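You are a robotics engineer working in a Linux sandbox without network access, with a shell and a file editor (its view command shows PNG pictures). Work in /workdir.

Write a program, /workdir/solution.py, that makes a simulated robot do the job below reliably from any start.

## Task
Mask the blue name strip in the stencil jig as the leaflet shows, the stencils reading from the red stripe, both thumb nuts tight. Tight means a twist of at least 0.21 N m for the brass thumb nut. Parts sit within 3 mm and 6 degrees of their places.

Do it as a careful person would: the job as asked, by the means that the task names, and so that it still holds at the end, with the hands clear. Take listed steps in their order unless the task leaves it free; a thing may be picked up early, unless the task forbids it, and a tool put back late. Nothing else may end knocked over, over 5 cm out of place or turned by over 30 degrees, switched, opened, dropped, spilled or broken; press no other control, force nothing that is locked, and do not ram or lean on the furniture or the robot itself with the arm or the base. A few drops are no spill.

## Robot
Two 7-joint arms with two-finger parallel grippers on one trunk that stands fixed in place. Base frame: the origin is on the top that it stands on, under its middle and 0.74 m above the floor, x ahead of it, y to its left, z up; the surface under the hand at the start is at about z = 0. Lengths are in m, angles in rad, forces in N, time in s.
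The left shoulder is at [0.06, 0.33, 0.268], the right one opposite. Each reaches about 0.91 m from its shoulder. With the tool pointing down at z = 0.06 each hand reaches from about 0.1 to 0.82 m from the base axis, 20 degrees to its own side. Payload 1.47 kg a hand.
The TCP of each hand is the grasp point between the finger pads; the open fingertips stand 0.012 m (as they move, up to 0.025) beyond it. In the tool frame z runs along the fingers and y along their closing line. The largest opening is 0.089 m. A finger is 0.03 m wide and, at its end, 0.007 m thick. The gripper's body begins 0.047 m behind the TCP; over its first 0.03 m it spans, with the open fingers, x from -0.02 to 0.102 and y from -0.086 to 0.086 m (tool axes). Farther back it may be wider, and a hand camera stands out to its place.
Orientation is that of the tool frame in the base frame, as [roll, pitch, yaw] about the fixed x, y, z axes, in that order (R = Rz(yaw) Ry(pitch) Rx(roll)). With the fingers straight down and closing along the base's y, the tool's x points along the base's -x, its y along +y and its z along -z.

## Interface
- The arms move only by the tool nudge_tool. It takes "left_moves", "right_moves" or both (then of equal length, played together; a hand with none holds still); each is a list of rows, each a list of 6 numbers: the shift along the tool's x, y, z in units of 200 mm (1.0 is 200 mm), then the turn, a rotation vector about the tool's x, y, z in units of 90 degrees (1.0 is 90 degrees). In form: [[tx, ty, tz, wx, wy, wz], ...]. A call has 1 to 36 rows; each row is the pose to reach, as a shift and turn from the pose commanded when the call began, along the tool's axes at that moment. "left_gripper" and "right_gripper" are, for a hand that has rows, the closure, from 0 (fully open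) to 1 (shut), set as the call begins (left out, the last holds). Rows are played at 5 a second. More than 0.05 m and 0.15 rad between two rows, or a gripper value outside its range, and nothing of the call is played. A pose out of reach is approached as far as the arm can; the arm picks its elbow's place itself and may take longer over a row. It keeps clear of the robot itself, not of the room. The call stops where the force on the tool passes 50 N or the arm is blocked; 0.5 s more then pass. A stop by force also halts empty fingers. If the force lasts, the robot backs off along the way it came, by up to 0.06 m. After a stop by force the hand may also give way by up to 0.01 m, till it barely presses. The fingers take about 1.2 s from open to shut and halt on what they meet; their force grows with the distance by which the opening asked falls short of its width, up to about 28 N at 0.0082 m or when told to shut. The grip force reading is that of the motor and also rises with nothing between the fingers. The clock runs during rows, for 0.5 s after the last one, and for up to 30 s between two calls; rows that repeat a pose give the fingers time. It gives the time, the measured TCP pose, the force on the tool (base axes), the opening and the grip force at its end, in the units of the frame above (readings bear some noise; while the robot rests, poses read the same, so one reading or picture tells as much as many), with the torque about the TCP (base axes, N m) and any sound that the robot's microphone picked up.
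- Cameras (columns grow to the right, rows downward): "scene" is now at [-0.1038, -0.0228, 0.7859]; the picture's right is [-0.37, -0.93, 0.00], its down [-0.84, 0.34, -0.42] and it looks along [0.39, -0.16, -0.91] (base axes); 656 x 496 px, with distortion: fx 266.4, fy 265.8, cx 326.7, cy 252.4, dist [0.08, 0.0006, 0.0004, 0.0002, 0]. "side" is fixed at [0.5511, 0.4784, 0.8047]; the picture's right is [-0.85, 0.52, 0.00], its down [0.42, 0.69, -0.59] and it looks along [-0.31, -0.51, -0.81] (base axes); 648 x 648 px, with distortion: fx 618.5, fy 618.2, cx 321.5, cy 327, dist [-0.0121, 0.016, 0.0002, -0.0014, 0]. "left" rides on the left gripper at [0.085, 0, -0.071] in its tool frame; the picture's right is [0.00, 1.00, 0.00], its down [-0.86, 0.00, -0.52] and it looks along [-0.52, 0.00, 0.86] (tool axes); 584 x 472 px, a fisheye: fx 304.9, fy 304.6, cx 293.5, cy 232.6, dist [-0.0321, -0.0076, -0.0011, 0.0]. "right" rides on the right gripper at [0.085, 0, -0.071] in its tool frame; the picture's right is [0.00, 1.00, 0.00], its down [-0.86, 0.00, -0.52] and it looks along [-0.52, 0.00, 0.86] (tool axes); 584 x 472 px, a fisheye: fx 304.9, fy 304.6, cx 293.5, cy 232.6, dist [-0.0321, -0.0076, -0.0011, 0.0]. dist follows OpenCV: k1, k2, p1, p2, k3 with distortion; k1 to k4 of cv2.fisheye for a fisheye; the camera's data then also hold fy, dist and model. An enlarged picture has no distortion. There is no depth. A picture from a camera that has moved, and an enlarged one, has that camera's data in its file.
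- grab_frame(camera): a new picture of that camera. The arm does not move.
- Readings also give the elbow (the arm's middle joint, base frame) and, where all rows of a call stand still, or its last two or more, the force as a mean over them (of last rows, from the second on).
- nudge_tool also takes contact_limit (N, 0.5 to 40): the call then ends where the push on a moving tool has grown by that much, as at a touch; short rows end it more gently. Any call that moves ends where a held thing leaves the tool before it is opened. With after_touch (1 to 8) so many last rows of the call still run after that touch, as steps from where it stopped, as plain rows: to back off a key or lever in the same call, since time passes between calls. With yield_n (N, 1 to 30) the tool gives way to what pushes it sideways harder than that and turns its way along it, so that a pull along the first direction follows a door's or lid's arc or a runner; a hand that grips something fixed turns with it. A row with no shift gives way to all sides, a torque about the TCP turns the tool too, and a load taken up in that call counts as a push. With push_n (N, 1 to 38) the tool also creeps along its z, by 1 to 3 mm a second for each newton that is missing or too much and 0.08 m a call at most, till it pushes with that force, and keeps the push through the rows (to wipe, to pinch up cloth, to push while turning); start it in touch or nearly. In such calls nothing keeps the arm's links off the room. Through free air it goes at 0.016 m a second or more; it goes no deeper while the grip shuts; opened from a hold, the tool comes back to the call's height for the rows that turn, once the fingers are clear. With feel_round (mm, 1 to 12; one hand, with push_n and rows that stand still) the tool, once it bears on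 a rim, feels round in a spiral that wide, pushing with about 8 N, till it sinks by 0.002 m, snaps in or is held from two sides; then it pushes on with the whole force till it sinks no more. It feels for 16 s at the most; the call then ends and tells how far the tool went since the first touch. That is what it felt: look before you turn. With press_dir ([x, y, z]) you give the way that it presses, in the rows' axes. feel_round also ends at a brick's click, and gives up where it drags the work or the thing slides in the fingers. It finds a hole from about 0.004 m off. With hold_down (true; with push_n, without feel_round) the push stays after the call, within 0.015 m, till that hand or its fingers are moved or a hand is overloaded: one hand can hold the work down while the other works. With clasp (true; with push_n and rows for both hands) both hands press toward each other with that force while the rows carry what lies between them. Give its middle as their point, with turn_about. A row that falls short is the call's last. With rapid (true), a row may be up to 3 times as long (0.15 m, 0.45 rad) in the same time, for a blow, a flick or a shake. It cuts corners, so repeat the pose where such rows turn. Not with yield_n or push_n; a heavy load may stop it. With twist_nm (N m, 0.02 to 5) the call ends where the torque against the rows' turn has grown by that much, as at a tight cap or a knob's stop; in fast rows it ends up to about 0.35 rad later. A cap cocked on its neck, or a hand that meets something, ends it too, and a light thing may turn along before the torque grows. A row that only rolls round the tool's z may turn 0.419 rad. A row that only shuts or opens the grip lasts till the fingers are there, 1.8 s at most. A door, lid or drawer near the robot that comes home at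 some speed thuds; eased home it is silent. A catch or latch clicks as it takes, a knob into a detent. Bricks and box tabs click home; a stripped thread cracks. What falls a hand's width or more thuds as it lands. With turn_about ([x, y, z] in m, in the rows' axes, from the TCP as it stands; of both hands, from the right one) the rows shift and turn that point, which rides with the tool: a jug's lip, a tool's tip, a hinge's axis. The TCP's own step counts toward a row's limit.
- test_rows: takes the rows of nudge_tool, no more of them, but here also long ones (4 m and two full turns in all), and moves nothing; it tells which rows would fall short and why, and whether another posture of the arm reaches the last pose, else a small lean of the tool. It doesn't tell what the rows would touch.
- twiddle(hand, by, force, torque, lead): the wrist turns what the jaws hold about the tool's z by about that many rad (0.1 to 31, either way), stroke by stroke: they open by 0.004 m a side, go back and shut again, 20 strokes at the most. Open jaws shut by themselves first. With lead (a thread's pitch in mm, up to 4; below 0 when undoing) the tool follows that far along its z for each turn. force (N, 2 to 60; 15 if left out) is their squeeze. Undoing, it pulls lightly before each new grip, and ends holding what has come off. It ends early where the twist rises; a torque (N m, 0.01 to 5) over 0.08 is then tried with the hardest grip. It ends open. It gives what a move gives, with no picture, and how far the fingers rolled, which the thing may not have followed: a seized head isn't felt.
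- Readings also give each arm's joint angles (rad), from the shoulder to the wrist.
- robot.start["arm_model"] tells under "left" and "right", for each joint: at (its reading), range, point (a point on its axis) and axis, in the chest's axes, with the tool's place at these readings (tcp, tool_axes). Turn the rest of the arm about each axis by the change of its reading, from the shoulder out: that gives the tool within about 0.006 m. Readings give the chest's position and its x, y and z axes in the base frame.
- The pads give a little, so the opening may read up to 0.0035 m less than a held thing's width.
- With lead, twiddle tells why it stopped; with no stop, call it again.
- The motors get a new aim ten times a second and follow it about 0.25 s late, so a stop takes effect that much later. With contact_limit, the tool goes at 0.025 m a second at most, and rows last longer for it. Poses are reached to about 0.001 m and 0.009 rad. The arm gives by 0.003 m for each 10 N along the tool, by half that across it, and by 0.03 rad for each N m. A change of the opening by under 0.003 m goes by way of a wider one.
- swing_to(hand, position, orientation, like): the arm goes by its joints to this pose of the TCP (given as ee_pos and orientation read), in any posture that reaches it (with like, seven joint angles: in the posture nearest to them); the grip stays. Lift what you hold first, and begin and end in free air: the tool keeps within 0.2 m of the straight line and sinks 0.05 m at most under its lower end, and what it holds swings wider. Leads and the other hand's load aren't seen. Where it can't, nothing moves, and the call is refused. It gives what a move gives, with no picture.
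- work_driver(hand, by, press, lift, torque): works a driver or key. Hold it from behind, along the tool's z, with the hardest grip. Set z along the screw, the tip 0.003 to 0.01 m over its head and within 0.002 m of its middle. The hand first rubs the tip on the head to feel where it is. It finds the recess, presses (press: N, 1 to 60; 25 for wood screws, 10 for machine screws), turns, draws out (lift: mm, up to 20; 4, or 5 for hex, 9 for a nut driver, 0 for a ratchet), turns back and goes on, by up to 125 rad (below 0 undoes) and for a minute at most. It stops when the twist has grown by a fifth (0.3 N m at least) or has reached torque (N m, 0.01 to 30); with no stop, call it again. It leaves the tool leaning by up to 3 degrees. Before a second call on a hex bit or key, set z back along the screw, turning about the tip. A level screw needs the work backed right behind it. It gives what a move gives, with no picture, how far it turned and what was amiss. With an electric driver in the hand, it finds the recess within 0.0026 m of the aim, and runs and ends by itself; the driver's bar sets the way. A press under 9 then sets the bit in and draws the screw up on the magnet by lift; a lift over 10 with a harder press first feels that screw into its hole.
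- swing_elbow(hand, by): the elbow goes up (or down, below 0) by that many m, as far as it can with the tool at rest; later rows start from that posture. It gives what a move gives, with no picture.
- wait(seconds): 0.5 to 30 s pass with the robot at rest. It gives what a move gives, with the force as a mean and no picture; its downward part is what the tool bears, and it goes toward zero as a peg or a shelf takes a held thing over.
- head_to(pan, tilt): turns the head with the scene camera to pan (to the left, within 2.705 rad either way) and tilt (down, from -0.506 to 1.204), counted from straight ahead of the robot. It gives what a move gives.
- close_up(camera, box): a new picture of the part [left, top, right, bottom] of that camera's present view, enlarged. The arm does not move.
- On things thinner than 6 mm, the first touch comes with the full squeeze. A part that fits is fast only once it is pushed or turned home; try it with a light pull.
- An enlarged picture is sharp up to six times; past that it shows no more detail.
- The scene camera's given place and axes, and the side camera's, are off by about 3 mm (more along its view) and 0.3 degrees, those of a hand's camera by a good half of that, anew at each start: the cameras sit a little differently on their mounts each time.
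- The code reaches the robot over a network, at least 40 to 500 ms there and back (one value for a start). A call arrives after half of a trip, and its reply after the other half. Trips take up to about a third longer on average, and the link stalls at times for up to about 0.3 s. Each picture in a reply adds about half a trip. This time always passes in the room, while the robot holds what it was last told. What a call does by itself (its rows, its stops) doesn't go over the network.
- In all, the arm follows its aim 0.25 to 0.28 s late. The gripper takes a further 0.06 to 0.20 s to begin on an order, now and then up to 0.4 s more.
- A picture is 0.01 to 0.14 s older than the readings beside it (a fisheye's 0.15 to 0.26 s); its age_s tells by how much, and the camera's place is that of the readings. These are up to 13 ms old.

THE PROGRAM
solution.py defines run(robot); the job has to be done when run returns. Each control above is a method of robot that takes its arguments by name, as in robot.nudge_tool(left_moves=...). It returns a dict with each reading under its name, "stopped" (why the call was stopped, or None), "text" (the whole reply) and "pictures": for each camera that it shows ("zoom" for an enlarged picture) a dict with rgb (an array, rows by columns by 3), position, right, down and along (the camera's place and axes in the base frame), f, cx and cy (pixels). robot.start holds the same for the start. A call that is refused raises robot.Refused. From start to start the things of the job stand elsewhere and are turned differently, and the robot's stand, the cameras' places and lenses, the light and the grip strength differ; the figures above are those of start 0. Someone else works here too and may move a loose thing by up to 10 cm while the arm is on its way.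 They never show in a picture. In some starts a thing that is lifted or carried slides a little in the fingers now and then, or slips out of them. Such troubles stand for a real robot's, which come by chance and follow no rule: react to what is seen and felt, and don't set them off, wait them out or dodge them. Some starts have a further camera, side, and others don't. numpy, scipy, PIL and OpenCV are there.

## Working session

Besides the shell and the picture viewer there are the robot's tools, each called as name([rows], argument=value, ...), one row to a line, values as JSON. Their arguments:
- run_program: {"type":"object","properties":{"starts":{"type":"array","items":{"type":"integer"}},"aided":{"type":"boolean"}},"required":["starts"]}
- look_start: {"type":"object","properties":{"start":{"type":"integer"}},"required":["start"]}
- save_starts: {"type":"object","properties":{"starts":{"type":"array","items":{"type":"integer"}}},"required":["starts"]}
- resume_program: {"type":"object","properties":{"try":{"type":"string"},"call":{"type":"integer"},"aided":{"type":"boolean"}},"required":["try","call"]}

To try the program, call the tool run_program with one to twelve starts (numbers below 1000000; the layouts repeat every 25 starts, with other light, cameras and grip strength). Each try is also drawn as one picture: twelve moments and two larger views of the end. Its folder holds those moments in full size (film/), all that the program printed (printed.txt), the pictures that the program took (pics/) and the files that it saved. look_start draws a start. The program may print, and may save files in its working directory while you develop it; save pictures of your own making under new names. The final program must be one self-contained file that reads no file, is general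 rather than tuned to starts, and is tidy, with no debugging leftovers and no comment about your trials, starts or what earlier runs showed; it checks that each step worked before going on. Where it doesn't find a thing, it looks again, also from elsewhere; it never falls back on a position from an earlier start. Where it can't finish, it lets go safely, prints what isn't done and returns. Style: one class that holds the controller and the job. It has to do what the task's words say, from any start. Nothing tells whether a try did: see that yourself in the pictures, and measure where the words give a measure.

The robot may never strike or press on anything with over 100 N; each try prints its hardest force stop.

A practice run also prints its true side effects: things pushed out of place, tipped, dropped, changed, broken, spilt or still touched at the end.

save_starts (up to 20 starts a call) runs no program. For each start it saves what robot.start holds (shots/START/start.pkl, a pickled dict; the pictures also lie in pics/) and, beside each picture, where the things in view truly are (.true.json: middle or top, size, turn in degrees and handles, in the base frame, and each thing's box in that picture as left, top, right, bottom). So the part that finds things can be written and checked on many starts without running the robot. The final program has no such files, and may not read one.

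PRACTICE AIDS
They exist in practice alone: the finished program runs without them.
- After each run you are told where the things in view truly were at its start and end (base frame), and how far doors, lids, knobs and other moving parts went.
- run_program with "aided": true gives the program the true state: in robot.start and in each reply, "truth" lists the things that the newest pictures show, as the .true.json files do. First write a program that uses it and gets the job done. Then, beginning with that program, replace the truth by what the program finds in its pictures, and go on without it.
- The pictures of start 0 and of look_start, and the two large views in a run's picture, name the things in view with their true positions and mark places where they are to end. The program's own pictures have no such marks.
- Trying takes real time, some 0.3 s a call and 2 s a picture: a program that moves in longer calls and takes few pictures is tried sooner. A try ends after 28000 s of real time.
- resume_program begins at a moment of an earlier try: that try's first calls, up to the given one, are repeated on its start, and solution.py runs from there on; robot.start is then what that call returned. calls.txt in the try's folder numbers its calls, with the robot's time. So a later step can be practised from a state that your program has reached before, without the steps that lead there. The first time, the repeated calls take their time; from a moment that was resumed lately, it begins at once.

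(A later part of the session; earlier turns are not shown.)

```bash
cd /workdir; cat src/c_motion.py src/d_pictures.py src/e_fit.py
```

```text
    # ------------------------------------------------------------------ motion

    def tool(self, hand):
        turn = Rotation.from_euler("xyz", self.state[hand + "_orientation"]).as_matrix()
        return self.pose(self.state[hand + "_ee_pos"], turn)

    def joints(self, hand):
        return np.array(self.state[hand + "_joint angles"], float)

    @staticmethod
    def steps(first, second):
        """Postures along the straight way in joint space."""
        count = int(np.abs(second - first) @ (0.6, 0.6, 0.4, 0.4, 0.25, 0.25, 0.15) / 0.03) + 3
        return np.linspace(first, second, count)

    def route(self, hand, goal):
        """Postures through which the arm reaches the goal without touching anything, or None."""
        start, balls, boxes = self.joints(hand), self.carried_balls(hand), self.obstacles()
        ends = np.array([start, goal])
        near_ends = np.minimum(self.clearance(hand, ends, balls, boxes) - 0.002, 0.012)

        def free(first, second):
            way = self.steps(first, second)
            distance = np.abs(way[:, None] - ends).max(2)
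            needed = np.minimum((near_ends + 0.04 * distance).min(1), 0.012)
            return (self.clearance(hand, way, balls, boxes) >= needed).all()

        if free(start, goal):
            return [goal]
        lifted = [self.raised(tool, height) for tool in self.links(hand, ends)[1] for height in (0.05, 0.12, 0.25)]
        above, reached = self.converge(hand, np.array(lifted), np.repeat(ends, 3, 0))
        folded = [(turn, shoulder, 0, elbow, 0, np.pi - shoulder - elbow, wrist)
                  for turn in (start[0], (start[0] + goal[0]) / 2, goal[0], 0.2)
                  for shoulder, elbow in ((-0.9, 2.6), (-0.6, 2.0), (-0.2, 2.3), (-0.35, 0.9), (0.1, 1.8), (0, 1.2))
                  for wrist in (start[6], (start[6] + goal[6]) / 2, goal[6])]
        vias = np.vstack([above[reached], folded])
        nodes = np.vstack([ends, vias[self.clearance(hand, vias, balls, boxes) > 0.012]])
        lengths = np.linalg.norm((nodes[:, None] - nodes) * (1, 1, 1, 1, 0.6, 0.6, 0.4), axis=2) + 0.3
        lengths[0, 1] = lengths[1, 0] = 0
        checked = set()
        for _ in range(400):
            before = dijkstra(lengths, indices=1, return_predecessors=True)[1]
            if before[0] < 0:
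                return None
            path = [0]
            while path[-1] != 1:
                path.append(before[path[-1]])
            for a, b in zip(path, path[1:]):
                if (a, b) not in checked and not free(nodes[a], nodes[b]):
                    lengths[a, b] = lengths[b, a] = 0
                    break
                checked.add((a, b))
            else:
                return list(nodes[path[1:]])
        return None

    def swing(self, hand, goal):
        """Goes straight in joint space, in pieces over which the tool stays near a straight line."""
        way = self.steps(self.joints(hand), goal)
        tools = self.links(hand, way)[1]
        places = tools[:, :3, 3]
        bow = np.linalg.norm(places - np.linspace(places[0], places[-1], len(way)), axis=1).max()
        if bow > 0.14 or places[:, 2].min() < min(places[0, 2], places[-1, 2]) - 0.03:
            return self.swing(hand, way[len(way) // 2]) and self.swing(hand, goal)
        try:
            self.state = self.robot.swing_to(
                hand=hand, position=places[-1].tolist(), like=goal.tolist(),
                orientation=Rotation.from_matrix(tools[-1, :3, :3]).as_euler("xyz").tolist())
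        except self.robot.Refused:
            self.setbacks.append((hand, tools[-1]))
            return False
        if self.state["stopped"] and "held thing" not in self.state["stopped"]:
            self.knocks += 1
            self.setbacks.append((hand, tools[-1]))
        return self.arrived(hand, tools[-1])

    def arrived(self, hand, target):
        """Tells whether the last move reached its target, and notes where the arm now aims."""
        error = self.between(self.tool(hand), target)
        there = not self.state["stopped"] and np.linalg.norm(error[:3]) < 0.004 and np.linalg.norm(error[3:]) < 0.04
        self.aim[hand] = target if there else self.tool(hand)
        if not (there or self.state["stopped"]):
            self.setbacks.append((hand, target))
        return there

    def travel(self, hand, goal):
        """Takes the arm to a posture; after a few knocks the room is no longer trusted, and the arms stay."""
        path = self.route(hand, goal) if self.knocks < 3 else None
        return path is not None and all(self.swing(hand, joints) for joints in path)

    def nudge(self, hand, poses, **options):
        """Plays tool poses as rows."""
        units = np.repeat([0.2, np.pi / 2], 3)
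        options[hand + "_moves"] = [(self.between(self.aim[hand], pose) / units).tolist() for pose in poses]
        self.state = self.robot.nudge_tool(**options)
        return self.arrived(hand, poses[-1])

    def glide(self, hand, target, stride=0.025, **options):
        """Moves the tool along a straight line; false where a touch or the arm's reach ended the move."""
        whole = self.between(self.aim[hand], target)
        count = int(max(np.linalg.norm(whole[:3]) / stride, np.linalg.norm(whole[3:]) / 0.1)) + 1
        poses = [self.aim[hand] @ self.pose(*np.split(whole * (i + 1) / count, 2)) for i in range(count)]
        return all(self.nudge(hand, poses[i:i + 36], **options) for i in range(0, count, 36))

    def set_opening(self, hand, width):
        closure = float(np.clip(1 - width / OPENING, 0, 1))
        self.nudge(hand, [self.aim[hand]] * 2, **{hand + "_gripper": closure})

    def withdraw(self, hand):
        """Draws a hand that is far out straight back and a little up, ready to stop at a touch."""
        excess = self.aim[hand][0, 3] - 0.45
        if excess > 0.04:
            self.glide(hand, self.pose((-excess, 0, 0.3 * excess)) @ self.aim[hand], contact_limit=10)

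    def make_way(self, hand):
        """Parks the other arm."""
        other = HANDS[hand == "left"]
        return np.abs(self.joints(other) - PARKED).max() < 0.1 or self.travel(other, PARKED)

    def free_postures(self, hand, tools, balls, boxes):
        """For each tool pose the best posture that touches nothing once the other arm is parked, and its cost."""
        joints, cost = self.postures(hand, tools)
        found = np.isfinite(cost)
        if found.any():
            gap = self.clearance(hand, joints[found], balls, boxes, PARKED)
            limbs = self.clearance(hand, joints[found], PALM, boxes, PARKED)
            cost[found] += np.where(gap > 0.0005, 40 * np.maximum(0, 0.025 - limbs), np.inf)
        for pose in [pose for which, pose in self.setbacks if which == hand]:
            offset = np.linalg.inv(pose) @ tools
            alike = np.trace(offset[:, :3, :3], axis1=1, axis2=2) > 1 + 2 * np.cos(0.4)
            cost[alike & (np.linalg.norm(offset[:, :3, 3], axis=1) < 0.1)] += 1.5
        best = np.arange(len(cost)), cost.argmin(1)
        return joints[best], cost[best]

    def effort(self, hand, joints):
        return 0.15 * np.abs(joints - self.joints(hand)).max(-1)

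    # ------------------------------------------------------------------ pictures

    def view(self, camera, picture):
        """A picture with its camera's data, ready for use."""
        axes = Rotation.from_matrix(np.array([picture["right"], picture["down"], picture["along"]]).T).as_matrix()
        rgb = cv2.GaussianBlur(np.asarray(picture["rgb"], np.float32), (0, 0), 0.7)
        k, reach = picture.get("dist"), np.tan(ANGLES)
        if picture.get("model") == "fisheye":
            reach = ANGLES * (1 + k[0] * ANGLES ** 2 + k[1] * ANGLES ** 4 + k[2] * ANGLES ** 6)
        elif k is not None:
            reach = np.maximum.accumulate(reach * (1 + k[0] * reach ** 2 + k[1] * reach ** 4))
        return {"camera": camera, "given": self.pose(picture["position"], axes), "rgb": rgb, "reach": reach,
                "focal": np.array([picture["f"], picture.get("fy", picture["f"])]),
                "centre": np.array([picture["cx"], picture["cy"]]), "size": np.array(rgb.shape[1::-1]),
                "round": picture.get("model") == "fisheye", "opening": self.state.get(camera + "_grip_width")}

    def eye(self, view):
        """The pose of the camera that took a view."""
        return view["given"] @ self.mount.get(view["camera"], np.eye(4))

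    def project(self, view, points):
        local = self.apply(np.linalg.inv(self.eye(view)), points)
        radius = np.hypot(local[..., 0], local[..., 1]) + 1e-9
        reach = np.interp(np.arctan2(radius, local[..., 2]), ANGLES, view["reach"])
        return local[..., :2] * (reach / radius)[..., None] * view["focal"] + view["centre"]

    def rays(self, view, spots):
        flat = (np.asarray(spots, float) - view["centre"]) / view["focal"]
        reach = np.linalg.norm(flat, axis=-1, keepdims=True) + 1e-9
        angle = np.interp(reach, view["reach"], ANGLES)
        return np.concatenate([flat / reach * np.sin(angle), np.cos(angle)], -1) @ self.eye(view)[:3, :3].T

    def ground(self, view, spots, height):
        """Where the lines of sight through some spots of a picture meet a level plane."""
        rays, eye = self.rays(view, spots), self.eye(view)[:3, 3]
        return eye + rays * ((height - eye[2]) / np.minimum(rays[..., 2:], -0.01))

    @staticmethod
    def colours(view, spots):
        spots = spots.astype(np.float32)
        return cv2.remap(view["rgb"], spots[..., 0], spots[..., 1], cv2.INTER_LINEAR, borderMode=cv2.BORDER_REPLICATE)

    @staticmethod
    def cue(kind, rgb):
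        """How much colours look like those of a kind of part; glare counts toward brass."""
        glare = np.clip((rgb[..., :2].min(-1) - 235) / 15, 0, 1) if kind == "nut" else 0
        return np.log(rgb + 10) @ np.array(CUES[kind], np.float32) + glare

    def in_sight(self, view, points):
        """Whether points lie within a picture and are not behind the gripper that carries its camera."""
        spots = self.project(view, points)
        seen = ((spots > 3) & (spots < view["size"] - 4)).all(-1)
        if view["camera"] in HANDS:
            eye = self.eye(view)
            tool = view["given"] @ np.linalg.inv(self.pose(CAMERA_PLACE, CAMERA_AXES))
            gap, tip = view["opening"] / 2, self.fingertip(view["opening"])
            boxes = [(-0.03, 0.03, -0.1, 0.1, -0.12, -0.045)]
            for side in (1, -1):
                boxes += [(-0.016, 0.016, *sorted(side * np.array([gap + 0.0005, gap + 0.014])), -0.05, tip + 0.001),
                          (-0.02, 0.02, *sorted(side * np.array([gap + 0.004, gap + 0.045])), -0.08, tip - 0.034)]
            solids = self.solids([(self.rectangle(*box[:4]), *box[4:]) for box in boxes])
            seen &= ~self.blocked(solids, tool, points, eye[:3, 3])
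            if view["round"]:
                seen &= np.linalg.norm(spots - view["centre"], axis=-1) < 0.97 * view["focal"][0]
        return seen

    def photo(self, camera):
        time.sleep(0.3)
        return self.view(camera, self.robot.grab_frame(camera=camera)["pictures"][camera])

    def zoom(self, camera, points):
        """An enlarged picture of the part of a hand camera's view that holds these points."""
        whole = self.view(camera, self.robot.start["pictures"][camera])
        whole["given"] = self.tool(camera) @ self.pose(CAMERA_PLACE, CAMERA_AXES)
        spots = self.project(whole, points)
        side = np.ptp(spots, axis=0).max() + 12
        if side > 330:
            return self.photo(camera)
        side = max(side, 90)
        corner = np.clip((spots.min(0) + spots.max(0) - side) / 2, 0, whole["size"] - side - 1)
        time.sleep(0.3)
        reply = self.robot.close_up(camera=camera, box=[int(v) for v in (*corner, *(corner + side))])
        return self.view(camera, reply["pictures"]["zoom"])

    def look_at(self, point, distance, hands=HANDS, yaws=None):
        """Brings a hand's camera to where it sees a point from above; returns that hand, or None."""
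        yaws = np.arange(12) * np.pi / 6 if yaws is None else yaws
        boxes, choices = self.obstacles(), []
        for penalty, lean, slant in ((0, 0.25, 0.2), (0.3, 0, 0.45), (1.0, -0.25, 0.7), (0.8, 0.54, -0.15)):
            sight = np.array([-np.sin(slant + lean), 0, np.cos(slant + lean)])
            line = CAMERA_PLACE + np.arange(0.03, distance - 0.07, 0.02)[:, None] * sight
            balls = np.vstack([self.gripper_balls(OPENING) + (0, 0, 0, 0.015), np.c_[line, np.full(len(line), 0.02)]])
            back = self.pose(-CAMERA_PLACE - distance * sight)
            tools = [self.pointing_down(point, yaw, lean) @ back for yaw in yaws]
            for hand in hands:
                joints, cost = self.free_postures(hand, tools, balls, boxes)
                cost = cost + penalty + self.effort(hand, joints)
                choices += [(c, hand, q) for c, q in zip(cost, joints) if np.isfinite(c)]
        for _, hand, joints in sorted(choices, key=lambda choice: choice[0])[:4]:
            if self.make_way(hand) and self.travel(hand, joints):
                return hand
        return None

    # ------------------------------------------------------------------ shapes and their edges

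    @staticmethod
    def rectangle(x0, x1, y0, y1):
        return np.array([(x0, y0), (x1, y0), (x1, y1), (x0, y1)], float)

    @staticmethod
    def polygon(x, radius, corners=16):
        angles = (np.arange(corners) + 0.5) * 2 * np.pi / corners
        return np.c_[x + radius * np.cos(angles), radius * np.sin(angles)]

    @staticmethod
    def solids(prisms):
        """The bounding planes of convex prisms (outline, bottom, top), and where each prism's planes begin."""
        planes = []
        for outline, bottom, top in prisms:
            sides = np.roll(outline, -1, 0) - outline
            normals = sides[:, ::-1] * (1, -1) / np.linalg.norm(sides, axis=1)[:, None]
            walls = np.c_[normals, np.zeros(len(sides)), (normals * outline).sum(1)]
            planes.append(np.vstack([walls, (0, 0, 1, top), (0, 0, -1, -bottom)]))
        return np.vstack(planes), np.cumsum([0] + [len(group) for group in planes[:-1]])

    def blocked(self, solids, pose, points, eye, beyond=0.0):
        """Whether the lines of sight to points, carried on by a share beyond them, pass through solids."""
        planes, starts = solids
        inverse = np.linalg.inv(pose)
        here = self.apply(inverse, points) @ planes[:, :3].T - planes[:, 3] + 0.0002
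        slope = self.apply(inverse, eye) @ planes[:, :3].T - planes[:, 3] + 0.0002 - here
        crossing = -here / np.where(np.abs(slope) < 1e-9, 1e-9, slope)
        enter = np.maximum.reduceat(np.where(slope <= -1e-9, crossing, -beyond), starts, -1)
        leave = np.minimum.reduceat(np.where(slope > -1e-9, crossing, 1), starts, -1)
        return (enter < leave).any(-1)

    def model(self, kind, prisms, spacing, holes=(), body=None):
        """Points along the edges of prisms (outline, bottom, top, weight) and round the mouths of their holes."""
        rows = []

        def add(first, second, normal, other, weight):
            length = np.linalg.norm(np.subtract(second, first))
            count = int(length / spacing) + 1
            weight *= min(1.0, 1.5 * length / count / spacing, np.sqrt(12 / count))
            for share in (np.arange(count) + 0.5) / count:
                rows.append([*(np.array(first) * (1 - share) + np.array(second) * share),
                             *np.subtract(second, first) / length, *normal, *other, weight])

        up = np.array([0, 0, 1.0])
        for outline, bottom, top, weight in [*prisms, *[(ring[::-1], None, z, w) for ring, z, w in holes]]:
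            ahead = np.roll(outline, -1, 0)
            normals = np.cross(np.c_[ahead - outline, np.zeros(len(outline))], up)
            normals /= np.linalg.norm(normals, axis=1)[:, None]
            for i, (a, b) in enumerate(zip(outline, ahead)):
                add((*a, top), (*b, top), normals[i], up * (np.sign(top) if bottom is None else 1), weight)
                if bottom is not None and top - bottom > 0.001:
                    add((*a, bottom), (*b, bottom), normals[i], -up, 0.4 * weight)
                    add((*a, bottom), (*a, top), normals[i], normals[i - 1], 0.4 * weight)
        rows = np.array(rows)
        return {"kind": kind, "points": rows[:, :3], "along": rows[:, 3:6], "normals": rows[:, 6:12].reshape(-1, 2, 3),
                "weight": rows[:, 12], "solids": self.solids([prism[:3] for prism in body or prisms]),
                "bodies": [np.array([(*xy, z) for xy in prism[0] for z in prism[1:3]]) for prism in body or prisms]}

    def build_models(self):
        box, ring = self.rectangle, self.polygon
        stencil = [(box(-0.0195, 0.0195, -0.0265, 0.0265), 0.007, 0.01, 1),
                   (box(-0.0145, 0.0145, 0.0226, 0.0263), -0.0095, 0.007, 0.25),
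                   (box(-0.0145, 0.0145, -0.0263, -0.0226), -0.0095, 0.007, 0.25)]
        bars = [side * bar for side in (1, -1)
                for bar in (box(-0.1644, 0.1644, 0.019, 0.0398), box(0.1167, 0.1644, -0.0398, 0.0398))]
        stripe = (box(-0.1403, 0.1403, -0.052, -0.044), 0.0208, 0.0211, 1)
        jig = [stripe, (box(-0.1693, 0.1693, -0.0544, 0.0544), 0.009, 0.0208, 0.6)]
        for x in (-1, 1):
            jig += [(box(0.1245 * x - 0.0037, 0.1245 * x + 0.0037, -0.0192, 0.0192), 0.0208, 0.028, 1),
                    (ring(STUD_X * x, 0.011), 0.0208, 0.0427, 2)]
        models = {
            "stripe": self.model("stripe", [stripe], 0.004),
            "jig": self.model("stripe", jig, 0.005),
            "strip": self.model("strip", [(box(-0.1193, 0.1193, -0.0214, 0.0214), -0.0095, 0.0095, 1)], 0.005),
            "stencil": self.model("stencil", stencil, 0.003),
            "frame": self.model("frame", [(box(-0.1644, 0.1644, -0.0398, 0.0398), -0.005, 0.005, 1)], 0.006,
                                [(box(-0.1167, 0.1167, -0.019, 0.019), 0.005, 1), (ring(STUD_X, 0.005, 8), 0.005, 2),
                                 (ring(-STUD_X, 0.005, 8), 0.005, 2)], [(bar, -0.005, 0.005) for bar in bars]),
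            "nut": self.model("nut", [(ring(0, 0.0146, 12), -0.0035, 0.0085, 1), (ring(0, 0.009), -0.0085, -0.003, 1)],
                              0.002, [(ring(0, 0.0045, 12), 0.0085, 0.6), (ring(0, 0.0045, 12), -0.0085, 0.6)])}
        for name, rings in GLYPHS.items():
            holes = [(np.array(outline) / 1000, 0.01, 1) for outline in rings]
            models[name] = self.model("stencil", stencil, 0.003, holes)
            models[name + " glyph"] = self.model("stencil", [], 0.002, holes, stencil)
        return models

    def edge_offsets(self, view, model, pose, radius, by_colour):
        """For the visible points of a model: how far across its edge the nearest edge of the picture lies.

        By colour, only the outline is used, and only steps away from the part's own colour count.
        Returns the points, the directions across, the offsets, the size of a pixel there and the weights.
        """
        eye = self.eye(view)[:3, 3]
        points, normals = self.apply(pose, model["points"]), model["normals"] @ pose[:3, :3].T
        sight = (eye - points) / np.linalg.norm(eye - points, axis=1)[:, None]
        across = np.cross(model["along"] @ pose[:3, :3].T, sight)
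        length = np.linalg.norm(across, axis=1)
        across *= (np.sign((across * normals.sum(1)).sum(1)) / (length + 1e-9))[:, None]
        facing = (normals * sight[:, None]).sum(2)
        use = (facing.max(1) > 0.03) & (length > 0.25)
        use &= (facing.min(1) < 0) | ((normals[:, 0] * normals[:, 1]).sum(1) < 0.5)
        use[use] = self.in_sight(view, points[use]) & ~self.blocked(model["solids"], pose, points[use], eye)
        for solids, where in view.get("blockers", ()):
            use[use] = ~self.blocked(solids, where, points[use], eye)
        if by_colour:
            use[use] = ~self.blocked(model["solids"], pose, points[use] + 0.0002 * across[use], eye, 1.0)
        points, across, weight = points[use], across[use], model["weight"][use]
        if len(points) < 8:
            return points, across, np.full(len(points), np.nan), np.ones(len(points)), weight
        spots = self.project(view, points)
        drift = (self.project(view, points + 1e-4 * across) - spots) / 1e-4
        pixel = 1 / (np.linalg.norm(drift, axis=1) + 1e-6)
        offsets = np.arange(-12, 13) * np.maximum(radius / 10, 0.6 * pixel)[:, None]
        profile = self.colours(view, spots[:, None] + offsets[..., None] * drift[:, None])
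        if by_colour:
            cue = self.cue(model["kind"], profile)
            step, least = cue[:, :-2] - cue[:, 2:], 0.04
        else:
            step = np.linalg.norm(profile[:, :-2] - profile[:, 2:], axis=2)
            step, least = step / (profile.mean((1, 2))[:, None] + 25), 0.035
        before, peak, after = step[:, :-2], step[:, 1:-1], step[:, 2:]
        offsets = offsets[:, 2:-2]
        nearness = np.exp(-0.5 * (offsets / np.maximum(0.7 * radius, 1.2 * pixel)[:, None]) ** 2)
        merit = np.where((peak >= before) & (peak > after) & (peak > least), np.abs(peak) ** 0.7 * nearness, 0)
        best = np.arange(len(points)), merit.argmax(1)
        shift = 0.5 * (before - after)[best] / np.minimum((before - 2 * peak + after)[best], -1e-9)
        found = offsets[best] + shift * (offsets[:, 1] - offsets[:, 0])
        return points, across, np.where(merit[best] > 0, found, np.nan), pixel, weight

    @staticmethod
    def leverage(frame, points, across):
        """How the edges' offsets answer to shifts and turns in a frame's axes."""
        return np.c_[across @ frame[:3, :3], np.cross(points - frame[:3, 3], across) @ frame[:3, :3]]

    @staticmethod
    def solve(lever, edges, radius, spread, strayed):
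        """The step that best takes up the edges' offsets, leaving out missing edges and playing down far ones."""
        offsets, pixel, weight = edges[2:]
        noise, stiffness = np.hypot(0.4 * pixel, 0.12 * radius), 1 / np.array(spread, float) ** 2
        step = np.zeros(len(stiffness))
        for _ in range(4):
            trust = 0.3 * weight / noise ** 2 / (1 + ((offsets - lever @ step) / (2 * noise)) ** 2) ** 1.5
            weighted = lever.T * np.nan_to_num(trust)
            step = np.linalg.solve(weighted @ lever + np.diag(stiffness),
                                   weighted @ np.nan_to_num(offsets) - stiffness * strayed)
        return step

    def refine(self, view, model, pose, spread, coarse=(), fine=(), axes=None):
        """Moves a model onto a picture's edges, first by colour and then by all edges, for each search radius.

        The spread tells how far it may stray, in shifts and turns of the given axes or else of its own.
        """
        first = frame = self.pose(pose[:3, 3], pose[:3, :3] if axes is None else axes)
        for by_colour, radius in [(True, r) for r in coarse] + [(False, r) for r in fine]:
            edges = self.edge_offsets(view, model, frame @ np.linalg.inv(first) @ pose, radius, by_colour)
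            step = self.solve(self.leverage(frame, *edges[:2]), edges, radius, spread, self.between(first, frame))
            frame = frame @ self.pose(step[:3], step[3:])
        return frame @ np.linalg.inv(first) @ pose

    def agreement(self, view, model, pose):
        """The share of a model's visible edges that a picture bears out."""
        _, _, offsets, pixel, weight = self.edge_offsets(view, model, pose, 0.0005, False)
        good = np.nan_to_num(np.exp(-0.5 * (offsets / np.hypot(0.7 * pixel, 0.0002)) ** 2))
        return good @ weight / (weight.sum() + 0.02 * model["weight"].sum())
```

```bash
cd /workdir; cat src/f_find.py
```

```text
    # ------------------------------------------------------------------ finding things

    def chart(self, view, kind, middle, reach, cell):
        """A level map round a place that tells, from 0 to 1, how far each cell stands out in a kind's colour.

        The frame has no colour of its own: its map tells how smooth the picture is.
        """
        line = np.arange(-reach, reach, cell)
        points = middle + np.dstack([*np.meshgrid(line, line), np.zeros((len(line), len(line)))])
        seen, colours = self.in_sight(view, points), self.colours(view, self.project(view, points))
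        eye = self.eye(view)[:3, 3]
        if kind != "stripe":
            centre, (x, y, z), lean = ROOM[2]
            leaflet = self.solids([(self.rectangle(-x, x, -y, y), -z, z)])
            seen &= ~self.blocked(leaflet, self.jig @ self.pose(centre, (lean, 0, 0)), points, eye)
            seen &= (np.abs(self.apply(np.linalg.inv(self.jig), points)[..., :2] - (0, -0.05)) < (0.68, 0.42)).all(2)
            seen &= points[..., 0] > -0.03
        for arm in self.arms.values():
            column = self.solids([(self.polygon(0, 0.068, 10), -0.1, 0.02), (self.polygon(0, 0.05, 6), 0, 0.32)])
            seen[seen] = ~self.blocked(column, self.pose(arm["foot"]), points[seen], eye)
        if kind == "frame":
            steps = cv2.morphologyEx(np.log(colours + 10), cv2.MORPH_GRADIENT, np.ones((3, 3), np.uint8))
            values = np.where(seen, np.exp(-steps.max(2) / 0.2), 0.6)
        else:
            cue = self.cue(kind, colours)
            usual = np.median(cue[seen]) if seen.any() else 0
            cue = np.where(seen, np.maximum(cue, usual - 0.2) if kind in SMALL else cue, usual).astype(np.float32)
            cue = cv2.morphologyEx(cue, cv2.MORPH_TOPHAT, np.ones((int(0.031 / cell) * 2 + 1,) * 2, np.uint8))
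            values = np.clip(1.25 * cue - 0.25, 0, 1) * seen
        return {"points": points, "cell": cell, "eye": eye, "values": values.astype(np.float32)}

    def shadow(self, chart, kind, pose):
        """The cells of a chart that a thing covers, as the chart's camera sees it."""
        mask, corner, eye = np.zeros(chart["values"].shape, np.uint8), chart["points"][0, 0], chart["eye"]
        for body in self.models[kind]["bodies"]:
            sight = self.apply(pose, body) - eye
            cells = (eye + sight * (corner[2] - eye[2]) / np.minimum(sight[:, 2:], -0.01) - corner) / chart["cell"]
            cv2.fillConvexPoly(mask, cv2.convexHull((16 * cells[:, :2]).astype(np.int32)), 1, shift=4)
        return mask

    def stamp(self, chart, kind, pose):
        """Weights that set the cells under a thing against those just round it."""
        covered = self.shadow(chart, kind, pose)
        inside = cv2.erode(covered, cv2.getStructuringElement(cv2.MORPH_CROSS, (3, 3)))
        border = cv2.dilate(covered, cv2.getStructuringElement(cv2.MORPH_ELLIPSE, (7, 7))) - covered
        if kind == "frame":
            inside, border = cv2.erode(inside, np.ones((3, 3), np.uint8)), covered - inside
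        return (inside / max(inside.sum(), 1) - border / max(border.sum(), 1)).astype(np.float32)

    def search(self, chart, kind, poses):
        """Slides a thing over a chart in each of these poses; gives (score, pose) for each one's best place."""
        found = []
        for pose in poses:
            stamp = self.stamp(chart, kind, pose)
            x, y, width, height = cv2.boundingRect((stamp != 0).astype(np.uint8))
            scores = cv2.matchTemplate(chart["values"], stamp[y:y + height, x:x + width], cv2.TM_CCORR)
            _, score, _, (column, row) = cv2.minMaxLoc(scores)
            found.append((score, self.pose(chart["cell"] * np.array([column - x, row - y, 0])) @ pose))
        return sorted(found, key=lambda match: -match[0])

    def find_stripe(self, views):
        """The jig's rough pose from its red stripe, which faces the robot, and the score of that match."""
        middle = np.array([0.35, -0.2, 0.021])
        charts = [self.chart(view, "stripe", middle, 0.7, 0.003) for view in views]
        chart = {**charts[0], "values": np.max([chart["values"] for chart in charts], 0)}
        score, jig = self.search(chart, "stripe", [self.pose(middle * (1, 1, 0), (0, 0, -yaw))
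                                                   for yaw in np.arange(90) * np.pi / 90])[0]
        return jig, score

    def adjust(self, views):
        """Fits the jig's place, and how the hand cameras sit on their mounts, to views of the empty jig."""
        first = self.jig
        spread = (0.01, 0.01, 1e-5, 1e-5, 1e-5, 0.03) + (0.0015, 0.0015, 0.003, 0.002, 0.002, 0.002) * 2
        stages = [("stripe", radius) for radius in (0.01, 0.01, 0.005, 0.003, 0.002)]
        for name, radius in stages + [("jig", radius) for radius in (0.002, 0.0015, 0.001, 0.001, 0.0005, 0.0005)]:
            found = [self.edge_offsets(view, self.models[name], self.jig, radius, name == "stripe") for view in views]
            lever = np.vstack([np.hstack([self.leverage(self.jig, *edges[:2])] + [
                -self.leverage(self.eye(view), *edges[:2]) * (view["camera"] == hand) for hand in HANDS])
                for view, edges in zip(views, found)])
            strayed = np.concatenate([self.between(first, self.jig)]
                                     + [self.between(np.eye(4), self.mount[hand]) for hand in HANDS])
            edges = [np.concatenate(column) for column in zip(*found)]
            steps = self.solve(lever, edges, radius, spread, strayed).reshape(3, 2, 3)
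            self.jig = self.jig @ self.pose(*steps[0])
            self.mount = {hand: self.mount[hand] @ self.pose(*step) for hand, step in zip(HANDS, steps[1:])}

    def corners(self, kind, pose, margin=0.0):
        return self.apply(pose, np.array(list(itertools.product((-1, 1), repeat=3))) * np.add(HALF[kind], margin))

    def floor(self, points):
        """The height of what lies under some points: the table, the board, the jig or what is seated in it."""
        inverse = np.linalg.inv(self.jig)
        local = self.apply(inverse, points)[..., :2]
        bodies = [middle + np.outer((-1, 1), half) for middle, half, _ in (ROOM[1], ROOM[7])]
        bodies += [self.apply(inverse @ part["pose"], body) for part in self.seated
                   for body in self.models[part["kind"]]["bodies"]]
        return np.max([((local > body.min(0)[:2]) & (local < body.max(0)[:2])).all(-1) * body[:, 2].max()
                       for body in bodies], 0)

    def on_jig(self, part):
        return self.floor(part["pose"][:3, 3]) > BOARD_TOP + 0.001

    def read_glyph(self, view, part):
        """Names a stencil by its cut-out, and turns its frame so that the glyph stands upright in it."""
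        readings = []
        for name, yaw in itertools.product(GLYPHS, (0, np.pi)):
            glyph, pose = self.models[name + " glyph"], part["pose"] @ self.pose(turn=(0, 0, yaw))
            pose = self.refine(view, glyph, pose, (0.0003,) * 3 + (0.01,) * 3, fine=(0.001,))
            readings.append((self.agreement(view, glyph, pose), name, pose))
        merit, name, pose = max(readings, key=lambda reading: reading[0])
        rival = max(other for other, other_name, _ in readings if other_name != name)
        if merit < max(0.55, rival + 0.12):
            return part
        pose = self.refine(view, self.models[name], pose, LOOSE, fine=(0.001, 0.0005, 0.0005))
        return {**part, "name": name, "pose": pose}

    def afloat(self, kind, pose):
        """How far a part in this pose would hover over what lies under it."""
        points = self.apply(pose, np.vstack(self.models[kind]["bodies"]))
        return (points[:, 2] - self.floor(points if kind != "nut" else pose[:3, 3])).min()

    def landed(self, view, kind, pose):
        """A part's pose, moved along the line of sight till it rests on what lies under it."""
        sight = pose[:3, 3] - self.eye(view)[:3, 3]
        return self.pose(-self.afloat(kind, pose) * sight / sight[2]) @ pose

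    def recognise(self, view, kinds, place, reach, guesses=()):
        """The part of one of these kinds that best explains a view round a place, or None."""
        long = kinds[0] not in SMALL
        charts = {kind: self.chart(view, kind, place, reach, 0.003 if long else 0.0012) for kind in kinds}
        yaws = np.linspace(0, np.pi, 45 if long else 18, endpoint=False)
        matches = [(*self.search(charts[kind], kind, [self.pose(place, (0, 0, yaw)) @ self.pose(turn=(*tilt, 0))
                                                      for yaw in yaws])[0], kind)
                   for kind in kinds for tilt in ATTITUDES[kind]]
        matches = sorted(matches, key=lambda match: -match[0])
        starts = [(pose, kind) for score, pose, kind in matches[:10] if score > max(0.2, matches[0][0] - 0.2)]
        starts = [(pose, kind, LOOSE) for pose, kind in starts + [(pose, kinds[0]) for pose in guesses]]
        # A long part's distance is hard to tell, so it is also tried lying flat on what is under it.
        starts += [(self.landed(view, kind, self.pose(pose[:3, 3], (0, 0, np.arctan2(pose[1, 0], pose[0, 0])))),
                    kind, LEVEL) for pose, kind, _ in starts if long and pose[2, 2] > 0.99]
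        parts = []
        for pose, kind, spread in starts:
            pose = self.refine(view, self.models[kind], pose, spread, *RADII[kind])
            edges = self.agreement(view, self.models[kind], pose)
            area = np.vdot(self.stamp(charts[kind], kind, pose), charts[kind]["values"])
            gap = self.afloat(kind, pose)
            if kind == "nut" and abs(gap) < 0.08 * np.linalg.norm(pose[:3, 3] - self.eye(view)[:3, 3]):
                # A nut's rim is too soft to tell its distance by; what it lies on tells that.
                pose, gap = self.landed(view, kind, pose), 0
            merit = edges + 0.7 * area - (50 if long else 10) * min(abs(gap), 0.004 if long else 0.01)
            merit -= 0.04 * min(1.0, 2 * np.arccos(pose[2, 2] * 0.9999))
            parts.append({"kind": kind, "name": None if kind == "stencil" else kind, "pose": pose, "edges": edges,
                          "area": area, "merit": merit})
        part = max(parts, key=lambda part: part["merit"], default=None)
        if part is None or part["edges"] < 0.55 or part["area"] < 0.15:
            return None
        if part["kind"] == "nut":
            return self.note_stud(part)
        return self.read_glyph(view, part) if part["kind"] == "stencil" else part

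    def note_stud(self, nut):
        """Marks a nut that stands on a stud; it may be screwed on, and is taken to be halfway down the thread."""
        for x in (-STUD_X, STUD_X):
            place = self.apply(self.jig, (x, 0, SEAT_Z["nut"] + THREAD_LENGTH / 2))
            offset = nut["pose"][:3, 3] - place
            if np.hypot(*offset[:2]) < 0.009 and abs(offset[2]) < 0.02 and nut["pose"][2, 2] > 0.93:
                return {**nut, "pose": self.pose(place), "on stud": True}
        return {**nut, "on stud": False}

    def inspect(self, hand, part):
        """Takes a close look at a part from where the hand is, and notes what it shows; false if it isn't there."""
        kind, pose = part["kind"], part["pose"]
        view = self.zoom(hand, self.corners(kind, pose, 0.018))
        found = self.recognise(view, (kind,), pose[:3, 3], HALF[kind][0] + 0.045, [pose])
        part.update(found or {})
        return found is not None

    def scan(self, hand, known, enough):
        """Adds to the known parts those that a hand's camera shows well enough; returns the spots left in doubt."""
        view = self.photo(hand)
        middle = np.array([*self.eye(view)[:2, 3], 0.018])
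        for kind in {"strip", "frame"} - {part["kind"] for part in known}:
            part = self.recognise(view, (kind,), middle, 0.5)
            if part is not None and self.inspect(hand, part):
                known.append(part)
        chart = self.chart(view, "nut", middle, 0.45, 0.003)
        on_jig = self.floor(chart["points"]) > BOARD_TOP + 0.001
        yellow = np.where(on_jig, self.chart(view, "stencil", middle, 0.45, 0.003)["values"], chart["values"])
        doubtful = []
        for _ in range(14):
            for part in known:
                if part["kind"] in SMALL:
                    yellow[cv2.dilate(self.shadow(chart, part["kind"], part["pose"]), np.ones((5, 5))) > 0] = 0
            _, peak, _, (column, row) = cv2.minMaxLoc(cv2.GaussianBlur(yellow, (0, 0), 3))
            if peak < 0.16:
                break
            cv2.circle(yellow, (column, row), 8, 0, -1)
            spot = chart["points"][row, column]
            height = self.floor(spot) + 0.012 + 0.012 * on_jig[row, column]
            spot = chart["eye"] + (spot - chart["eye"]) * (chart["eye"][2] - height) / (chart["eye"][2] - spot[2])
            close = self.zoom(hand, self.corners("nut", self.pose(spot), (0.04, 0.04, 0)))
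            part = self.recognise(close, SMALL, spot, 0.07)
            if part is None or part["edges"] + part["area"] < enough:
                doubtful.append(spot)
            elif all(np.linalg.norm(part["pose"][:3, 3] - other["pose"][:3, 3]) > 0.02
                     for other in known if other["kind"] in SMALL):
                known.append(part)
        return doubtful

    def survey(self, likely=()):
        """Finds the parts that aren't known, looking from as many places as that takes."""
        known, doubtful = self.seated + self.loose, []
        places = [(spot, 0.4) for spot in likely] + [(self.apply(self.jig, (x, y, 0)), 0.5) for x, y in LOOKOUTS]
        for _ in range(len(places) + 4):
            doubtful = [spot for spot in doubtful
                        if all(np.linalg.norm(spot - part["pose"][:3, 3]) > 0.04 for part in known)]
            missing = Counter(step[0] for step in STEPS) - Counter(part["kind"] for part in known)
            if not missing or not places + doubtful:
                break
            place, distance = places.pop(0) if places else (doubtful.pop(0), 0.22)
            hand = self.look_at(place, distance)
            doubtful += self.scan(hand, known, 1.4 if distance > 0.3 else 1.1) if hand else []
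        self.loose = known[len(self.seated):]

    def find_jig(self):
        """Finds the jig in the first pictures, or else by looking round, and makes sure of it from close by."""
        views = [self.view(camera, picture) for camera, picture in self.robot.start["pictures"].items()]
        for hand in HANDS:
            self.withdraw(hand)
        for y in (None, -0.1, 0.2, -0.45):
            if y is not None:
                hand = self.look_at((0.3, y, 0.1), 0.4)
                views = [self.photo("scene"), *([self.photo(hand)] if hand else [])]
            self.jig, score = self.find_stripe(views)
            hand = self.look_at(self.raised(self.jig, 0.09)[:3, 3], 0.38) if score > 0.4 else None
            if hand is not None:
                self.jig, score = self.find_stripe([self.photo(hand)])
                if score > 0.6:
                    return True
            self.jig = None
        return False

    def calibrate(self):
        """Measures the jig and the hand cameras by looking at the jig from three sides with each hand."""
        views, heading = [], np.arctan2(self.jig[1, 1], self.jig[0, 1])
        middle = self.apply(self.jig, (0, 0, 0.02))
        outline = self.apply(self.jig, self.models["jig"]["bodies"][1] * (1.05, 1.2, 1))
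        for hand in sorted(HANDS, key=lambda hand: -self.tool(hand)[0, 3]):
            for yaws in ((0, 0.3, -0.3), (1.57, -1.57, 1.2, -1.2), (3.14, 2.8, -2.8, 2.5, -2.5, 2.1, -2.1)):
                if any(self.look_at(middle, distance, [hand], heading + np.array(yaws)) for distance in (0.32, 0.24)):
                    views.append(self.zoom(hand, outline))
        if len(views) < 2:
            return False
        self.adjust(views)
        return np.median([self.agreement(view, self.models["jig"], self.jig) for view in views]) > 0.55
```

```bash
cd /workdir; cat src/g_plan.py
```

```text
    # ------------------------------------------------------------------ choosing a grip

    def grip(self, across, toward, tips, half_width):
        """A grip in the part's frame: the closing line, the fingers' direction and the fingertips' place."""
        axes = np.c_[np.cross(across, toward), across, toward]
        return {"tool": self.pose(tips - self.fingertip(2 * half_width) * toward, axes), "width": 2 * half_width}

    def square_grips(self, kind):
        """Grips from straight above a part, with which it can be put into the jig, the deepest first."""
        half = HALF[kind]
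        depths = {"strip": (0.008, 0.006), "stencil": (0.0095, 0.007), "frame": (0.0095, 0.0075, 0.0055),
                  "nut": (0.011, 0.008)}[kind]
        # A long part is taken off its middle, so that the hand's camera sees one of its ends.
        offset = {"strip": 0.02, "frame": 0.03}.get(kind, 0)
        options = [(0, depth, 0.5 * rank) for rank, depth in enumerate(depths)]
        if kind == "stencil":
            options += [(0.3, 0.007, 1.0), (-0.3, 0.007, 1.0)]
        grips = []
        for slant, depth, cost in options:
            for yaw in np.arange(12) * np.pi / 6 if kind == "nut" else (0, np.pi):
                ahead = np.array([np.cos(yaw), np.sin(yaw), 0])
                grip = self.grip(np.cross(ahead, (0, 0, 1)), np.sin(slant) * ahead - (0, 0, np.cos(slant)),
                                 offset * ahead + (0, 0, half[2] - depth), half[1])
                grips.append({**grip, "cost": cost})
        return grips

    def slanted_grips(self, part):
        """Grips across any level axis of a part, from above or aslant, with which it can be moved or turned."""
        half, down = HALF[part["kind"]], -part["pose"][2, :3]
        axes = [(np.eye(3)[i], half[i]) for i in range(3) if half[i] < 0.041]
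        if part["kind"] == "nut" and abs(down[2]) < 0.8:
            axes = [(np.cross(down, (0, 0, 1)) / np.hypot(*down[:2]), half[0])]
        elif part["kind"] == "nut":
            axes = [(np.array([np.cos(yaw), np.sin(yaw), 0]), half[0]) for yaw in np.arange(4) * np.pi / 4]
        elif part["kind"] == "stencil":
            axes = axes[:2]
        grips = []
        for axis, half_width in axes:
            if abs(axis @ down) > 0.65:
                continue
            toward = down - axis * (axis @ down)
            toward /= np.linalg.norm(toward)
            # Across its narrow way only the plate of a stencil can be gripped.
            middle = np.array([0, 0, 0.005 if part["kind"] == "stencil" and axis[0] else 0])
            for slant, side, (rank, depth) in itertools.product(
                    (0, 0.3, -0.3, 0.6, -0.6, 0.9, -0.9), (1, -1), enumerate((0.004, 0.0, -0.004))):
                way = Rotation.from_rotvec(slant * axis).apply(toward)
                grip = self.grip(side * axis, way, middle + depth * way, half_width)
                grips.append({**grip, "cost": abs(slant) + 0.5 * rank + 0.6 * axis[0] * (part["kind"] == "stencil")})
        return grips

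    def takeable(self, part, grips):
        """Those grips with which a hand gets round the part where it lies, each with hand, opening and posture."""
        boxes, result = self.obstacles([part]), []
        retreat = RETREAT[part["kind"]]
        for width in {grip["width"] for grip in grips}:
            left = [grip for grip in grips if grip["width"] == width]
            for penalty, opening in ((0, min(width + 0.018, OPENING)), (0.6, min(width + 0.008, OPENING))):
                balls = np.vstack([self.gripper_balls(opening), self.gripper_balls(width)])
                tools = np.array([part["pose"] @ grip["tool"] for grip in left]).reshape(-1, 4, 4)
                fits = self.tool_gaps(tools, balls, boxes) > 0.001 if left else np.zeros(0, bool)
                for hand in HANDS if fits.any() else ():
                    joints, cost = self.free_postures(hand, tools[fits], balls, boxes)
                    above, reached = self.converge(hand, tools[fits] @ self.pose((0, 0, -retreat)), joints)
                    for share in (0.3, 0.65, 1):
                        reached &= self.clearance(hand, joints + share * (above - joints), balls, boxes, PARKED) > 0.001
                    cost = cost + penalty + self.effort(hand, above)
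                    result += [{**grip, "hand": hand, "opening": opening, "above": q, "cost": grip["cost"] + c}
                               for grip, q, c, good in zip(itertools.compress(left, fits), above, cost, reached)
                               if good and np.isfinite(c)]
                left = list(itertools.compress(left, ~fits))
        return sorted(result, key=lambda grip: grip["cost"])

    def best_set_down(self, part, options):
        """Of some (grip, pose of the part, extra cost) the cheapest that the grip's hand can reach, or None."""
        boxes, plans = self.obstacles([part]), []
        for hand, width in {(grip["hand"], grip["width"]) for grip, _, _ in options}:
            mine = [option for option in options if (option[0]["hand"], option[0]["width"]) == (hand, width)]
            tools = np.array([goal @ grip["tool"] for grip, goal, _ in mine])
            balls = self.gripper_balls(min(width + 0.01, OPENING))
            joints, cost = self.free_postures(hand, tools, balls, boxes)
            plans += [{**grip, "goal": goal, "there": q, "cost": grip["cost"] + extra + c}
                      for (grip, goal, extra), q, c in zip(mine, joints, cost) if np.isfinite(c)]
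        return min(plans, key=lambda plan: plan["cost"], default=None)

    def plan_direct(self, part, seats):
        """A grip with which one hand takes the part and puts it on one of its seats, or None."""
        if part["pose"][2, 2] < 0.8 or part["name"] is None:
            return None
        grips = self.takeable(part, self.square_grips(part["kind"]))
        return self.best_set_down(part, [({**grip, "direct": True}, seat, 0) for grip in grips[:16] for seat in seats])

    def free_spots(self, part, seats):
        """Open places on the board from which a hand can bring the part to its seat, the nearest first."""
        spots = [(x, y, BOARD_TOP) for x in np.linspace(-0.3, 0.3, 13) for y in (-0.12, -0.06, 0, 0.06, 0.11)]
        spots = self.apply(self.jig, spots)
        boxes = self.obstacles([part])
        room = self.gaps(spots[:, None], 0, (boxes[0][len(POLE) + 2:], boxes[1][len(POLE) + 2:]))
        spots, room = spots[room > 0.044], room[room > 0.044]
        grip, usable = self.square_grips(part["kind"])[0], np.zeros(len(spots), bool)
        balls = self.gripper_balls(grip["width"])
        for hand in HANDS if len(spots) else ():
            if self.free_postures(hand, [seat @ grip["tool"] for seat in seats], PALM, boxes)[1].min() < 3:
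                tools = [self.pointing_down(spot + (0, 0, 0.05), yaw) for spot in spots for yaw in (1.57, -1.57)]
                usable |= self.free_postures(hand, tools, balls, boxes)[1].reshape(-1, 2).min(1) < 0.8
        order = np.argsort(np.linalg.norm(spots - part["pose"][:3, 3], axis=1) - 8 * np.minimum(room, 0.08))
        return spots[order][usable[order]]

    def plan_detour(self, part, seats):
        """A grip with which the part is brought to an open place, and turned upright or toward that, or None."""
        up = part["pose"][2, :3]
        tilt = np.arccos(np.clip(up[2], -1, 1))
        hinge = np.cross(up, (0, 0, 1)) if tilt < 2.8 else np.array([0, 1.0, 0])
        hinge = hinge / (np.linalg.norm(hinge) + 1e-9)
        settles = {"stencil": 0.4, "nut": 0.6, "strip": 0.85, "frame": 0.85}[part["kind"]]
        leans = [0] if tilt < 0.6 else [0, settles / 2, settles] if tilt < 2 else [1.3, -1.3, 1.6, -1.6]
        grips = self.takeable(part, self.slanted_grips(part))
        spots = self.free_spots(part, seats)
        boxes, options = self.obstacles([part]), []
        for grip, lean in itertools.product(grips, leans):
            turned = self.pose(turn=lean * hinge)
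            tool = turned @ grip["tool"]
            fingers = self.gripper_balls(grip["width"])
            drop = (self.apply(tool, fingers[:, :3])[:, 2] - fingers[:, 3]).min() - 0.002
            height = np.abs(turned[2, :3]) @ HALF[part["kind"]]
            if tool[2, 2] < -0.5 and -drop < height + 0.006:
                cost = 1.5 * abs(lean) + 2 * (1 + tool[2, 2]) + 100 * max(0, -drop - height)
                options.append((grip["cost"] + cost, grip, self.raised(turned, max(height, -drop)), cost))
        options = sorted(options, key=lambda option: option[0])
        chosen = [option for hand in HANDS for option in [o for o in options if o[1]["hand"] == hand][:3]]
        for first in range(0, len(spots), 4):
            goals = [(grip, self.pose(spot, (0, 0, yaw)) @ turned, cost + 0.3 * abs(np.cos(yaw)))
                     for _, grip, turned, cost in chosen for spot in spots[first:first + 4]
                     for yaw in np.arange(8) * np.pi / 4]
            goals = [goal for goal in goals if self.tool_gaps(
                [self.raised(goal[1], 0.003)], self.part_balls(part["kind"], np.eye(4)), boxes)[0] > 0]
            plan = self.best_set_down(part, goals)
            if plan is not None:
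                return {**plan, "direct": False}
        return None

    def seats(self, kind, name, x):
        """The poses in which a part is rightly placed at x along the jig."""
        turns = 4 if kind == "nut" else 2 if kind != "stencil" or name == "zero" else 1
        return [self.jig @ self.pose((x, 0, SEAT_Z[kind]), (0, 0, 2 * np.pi * i / turns)) for i in range(turns)]
```

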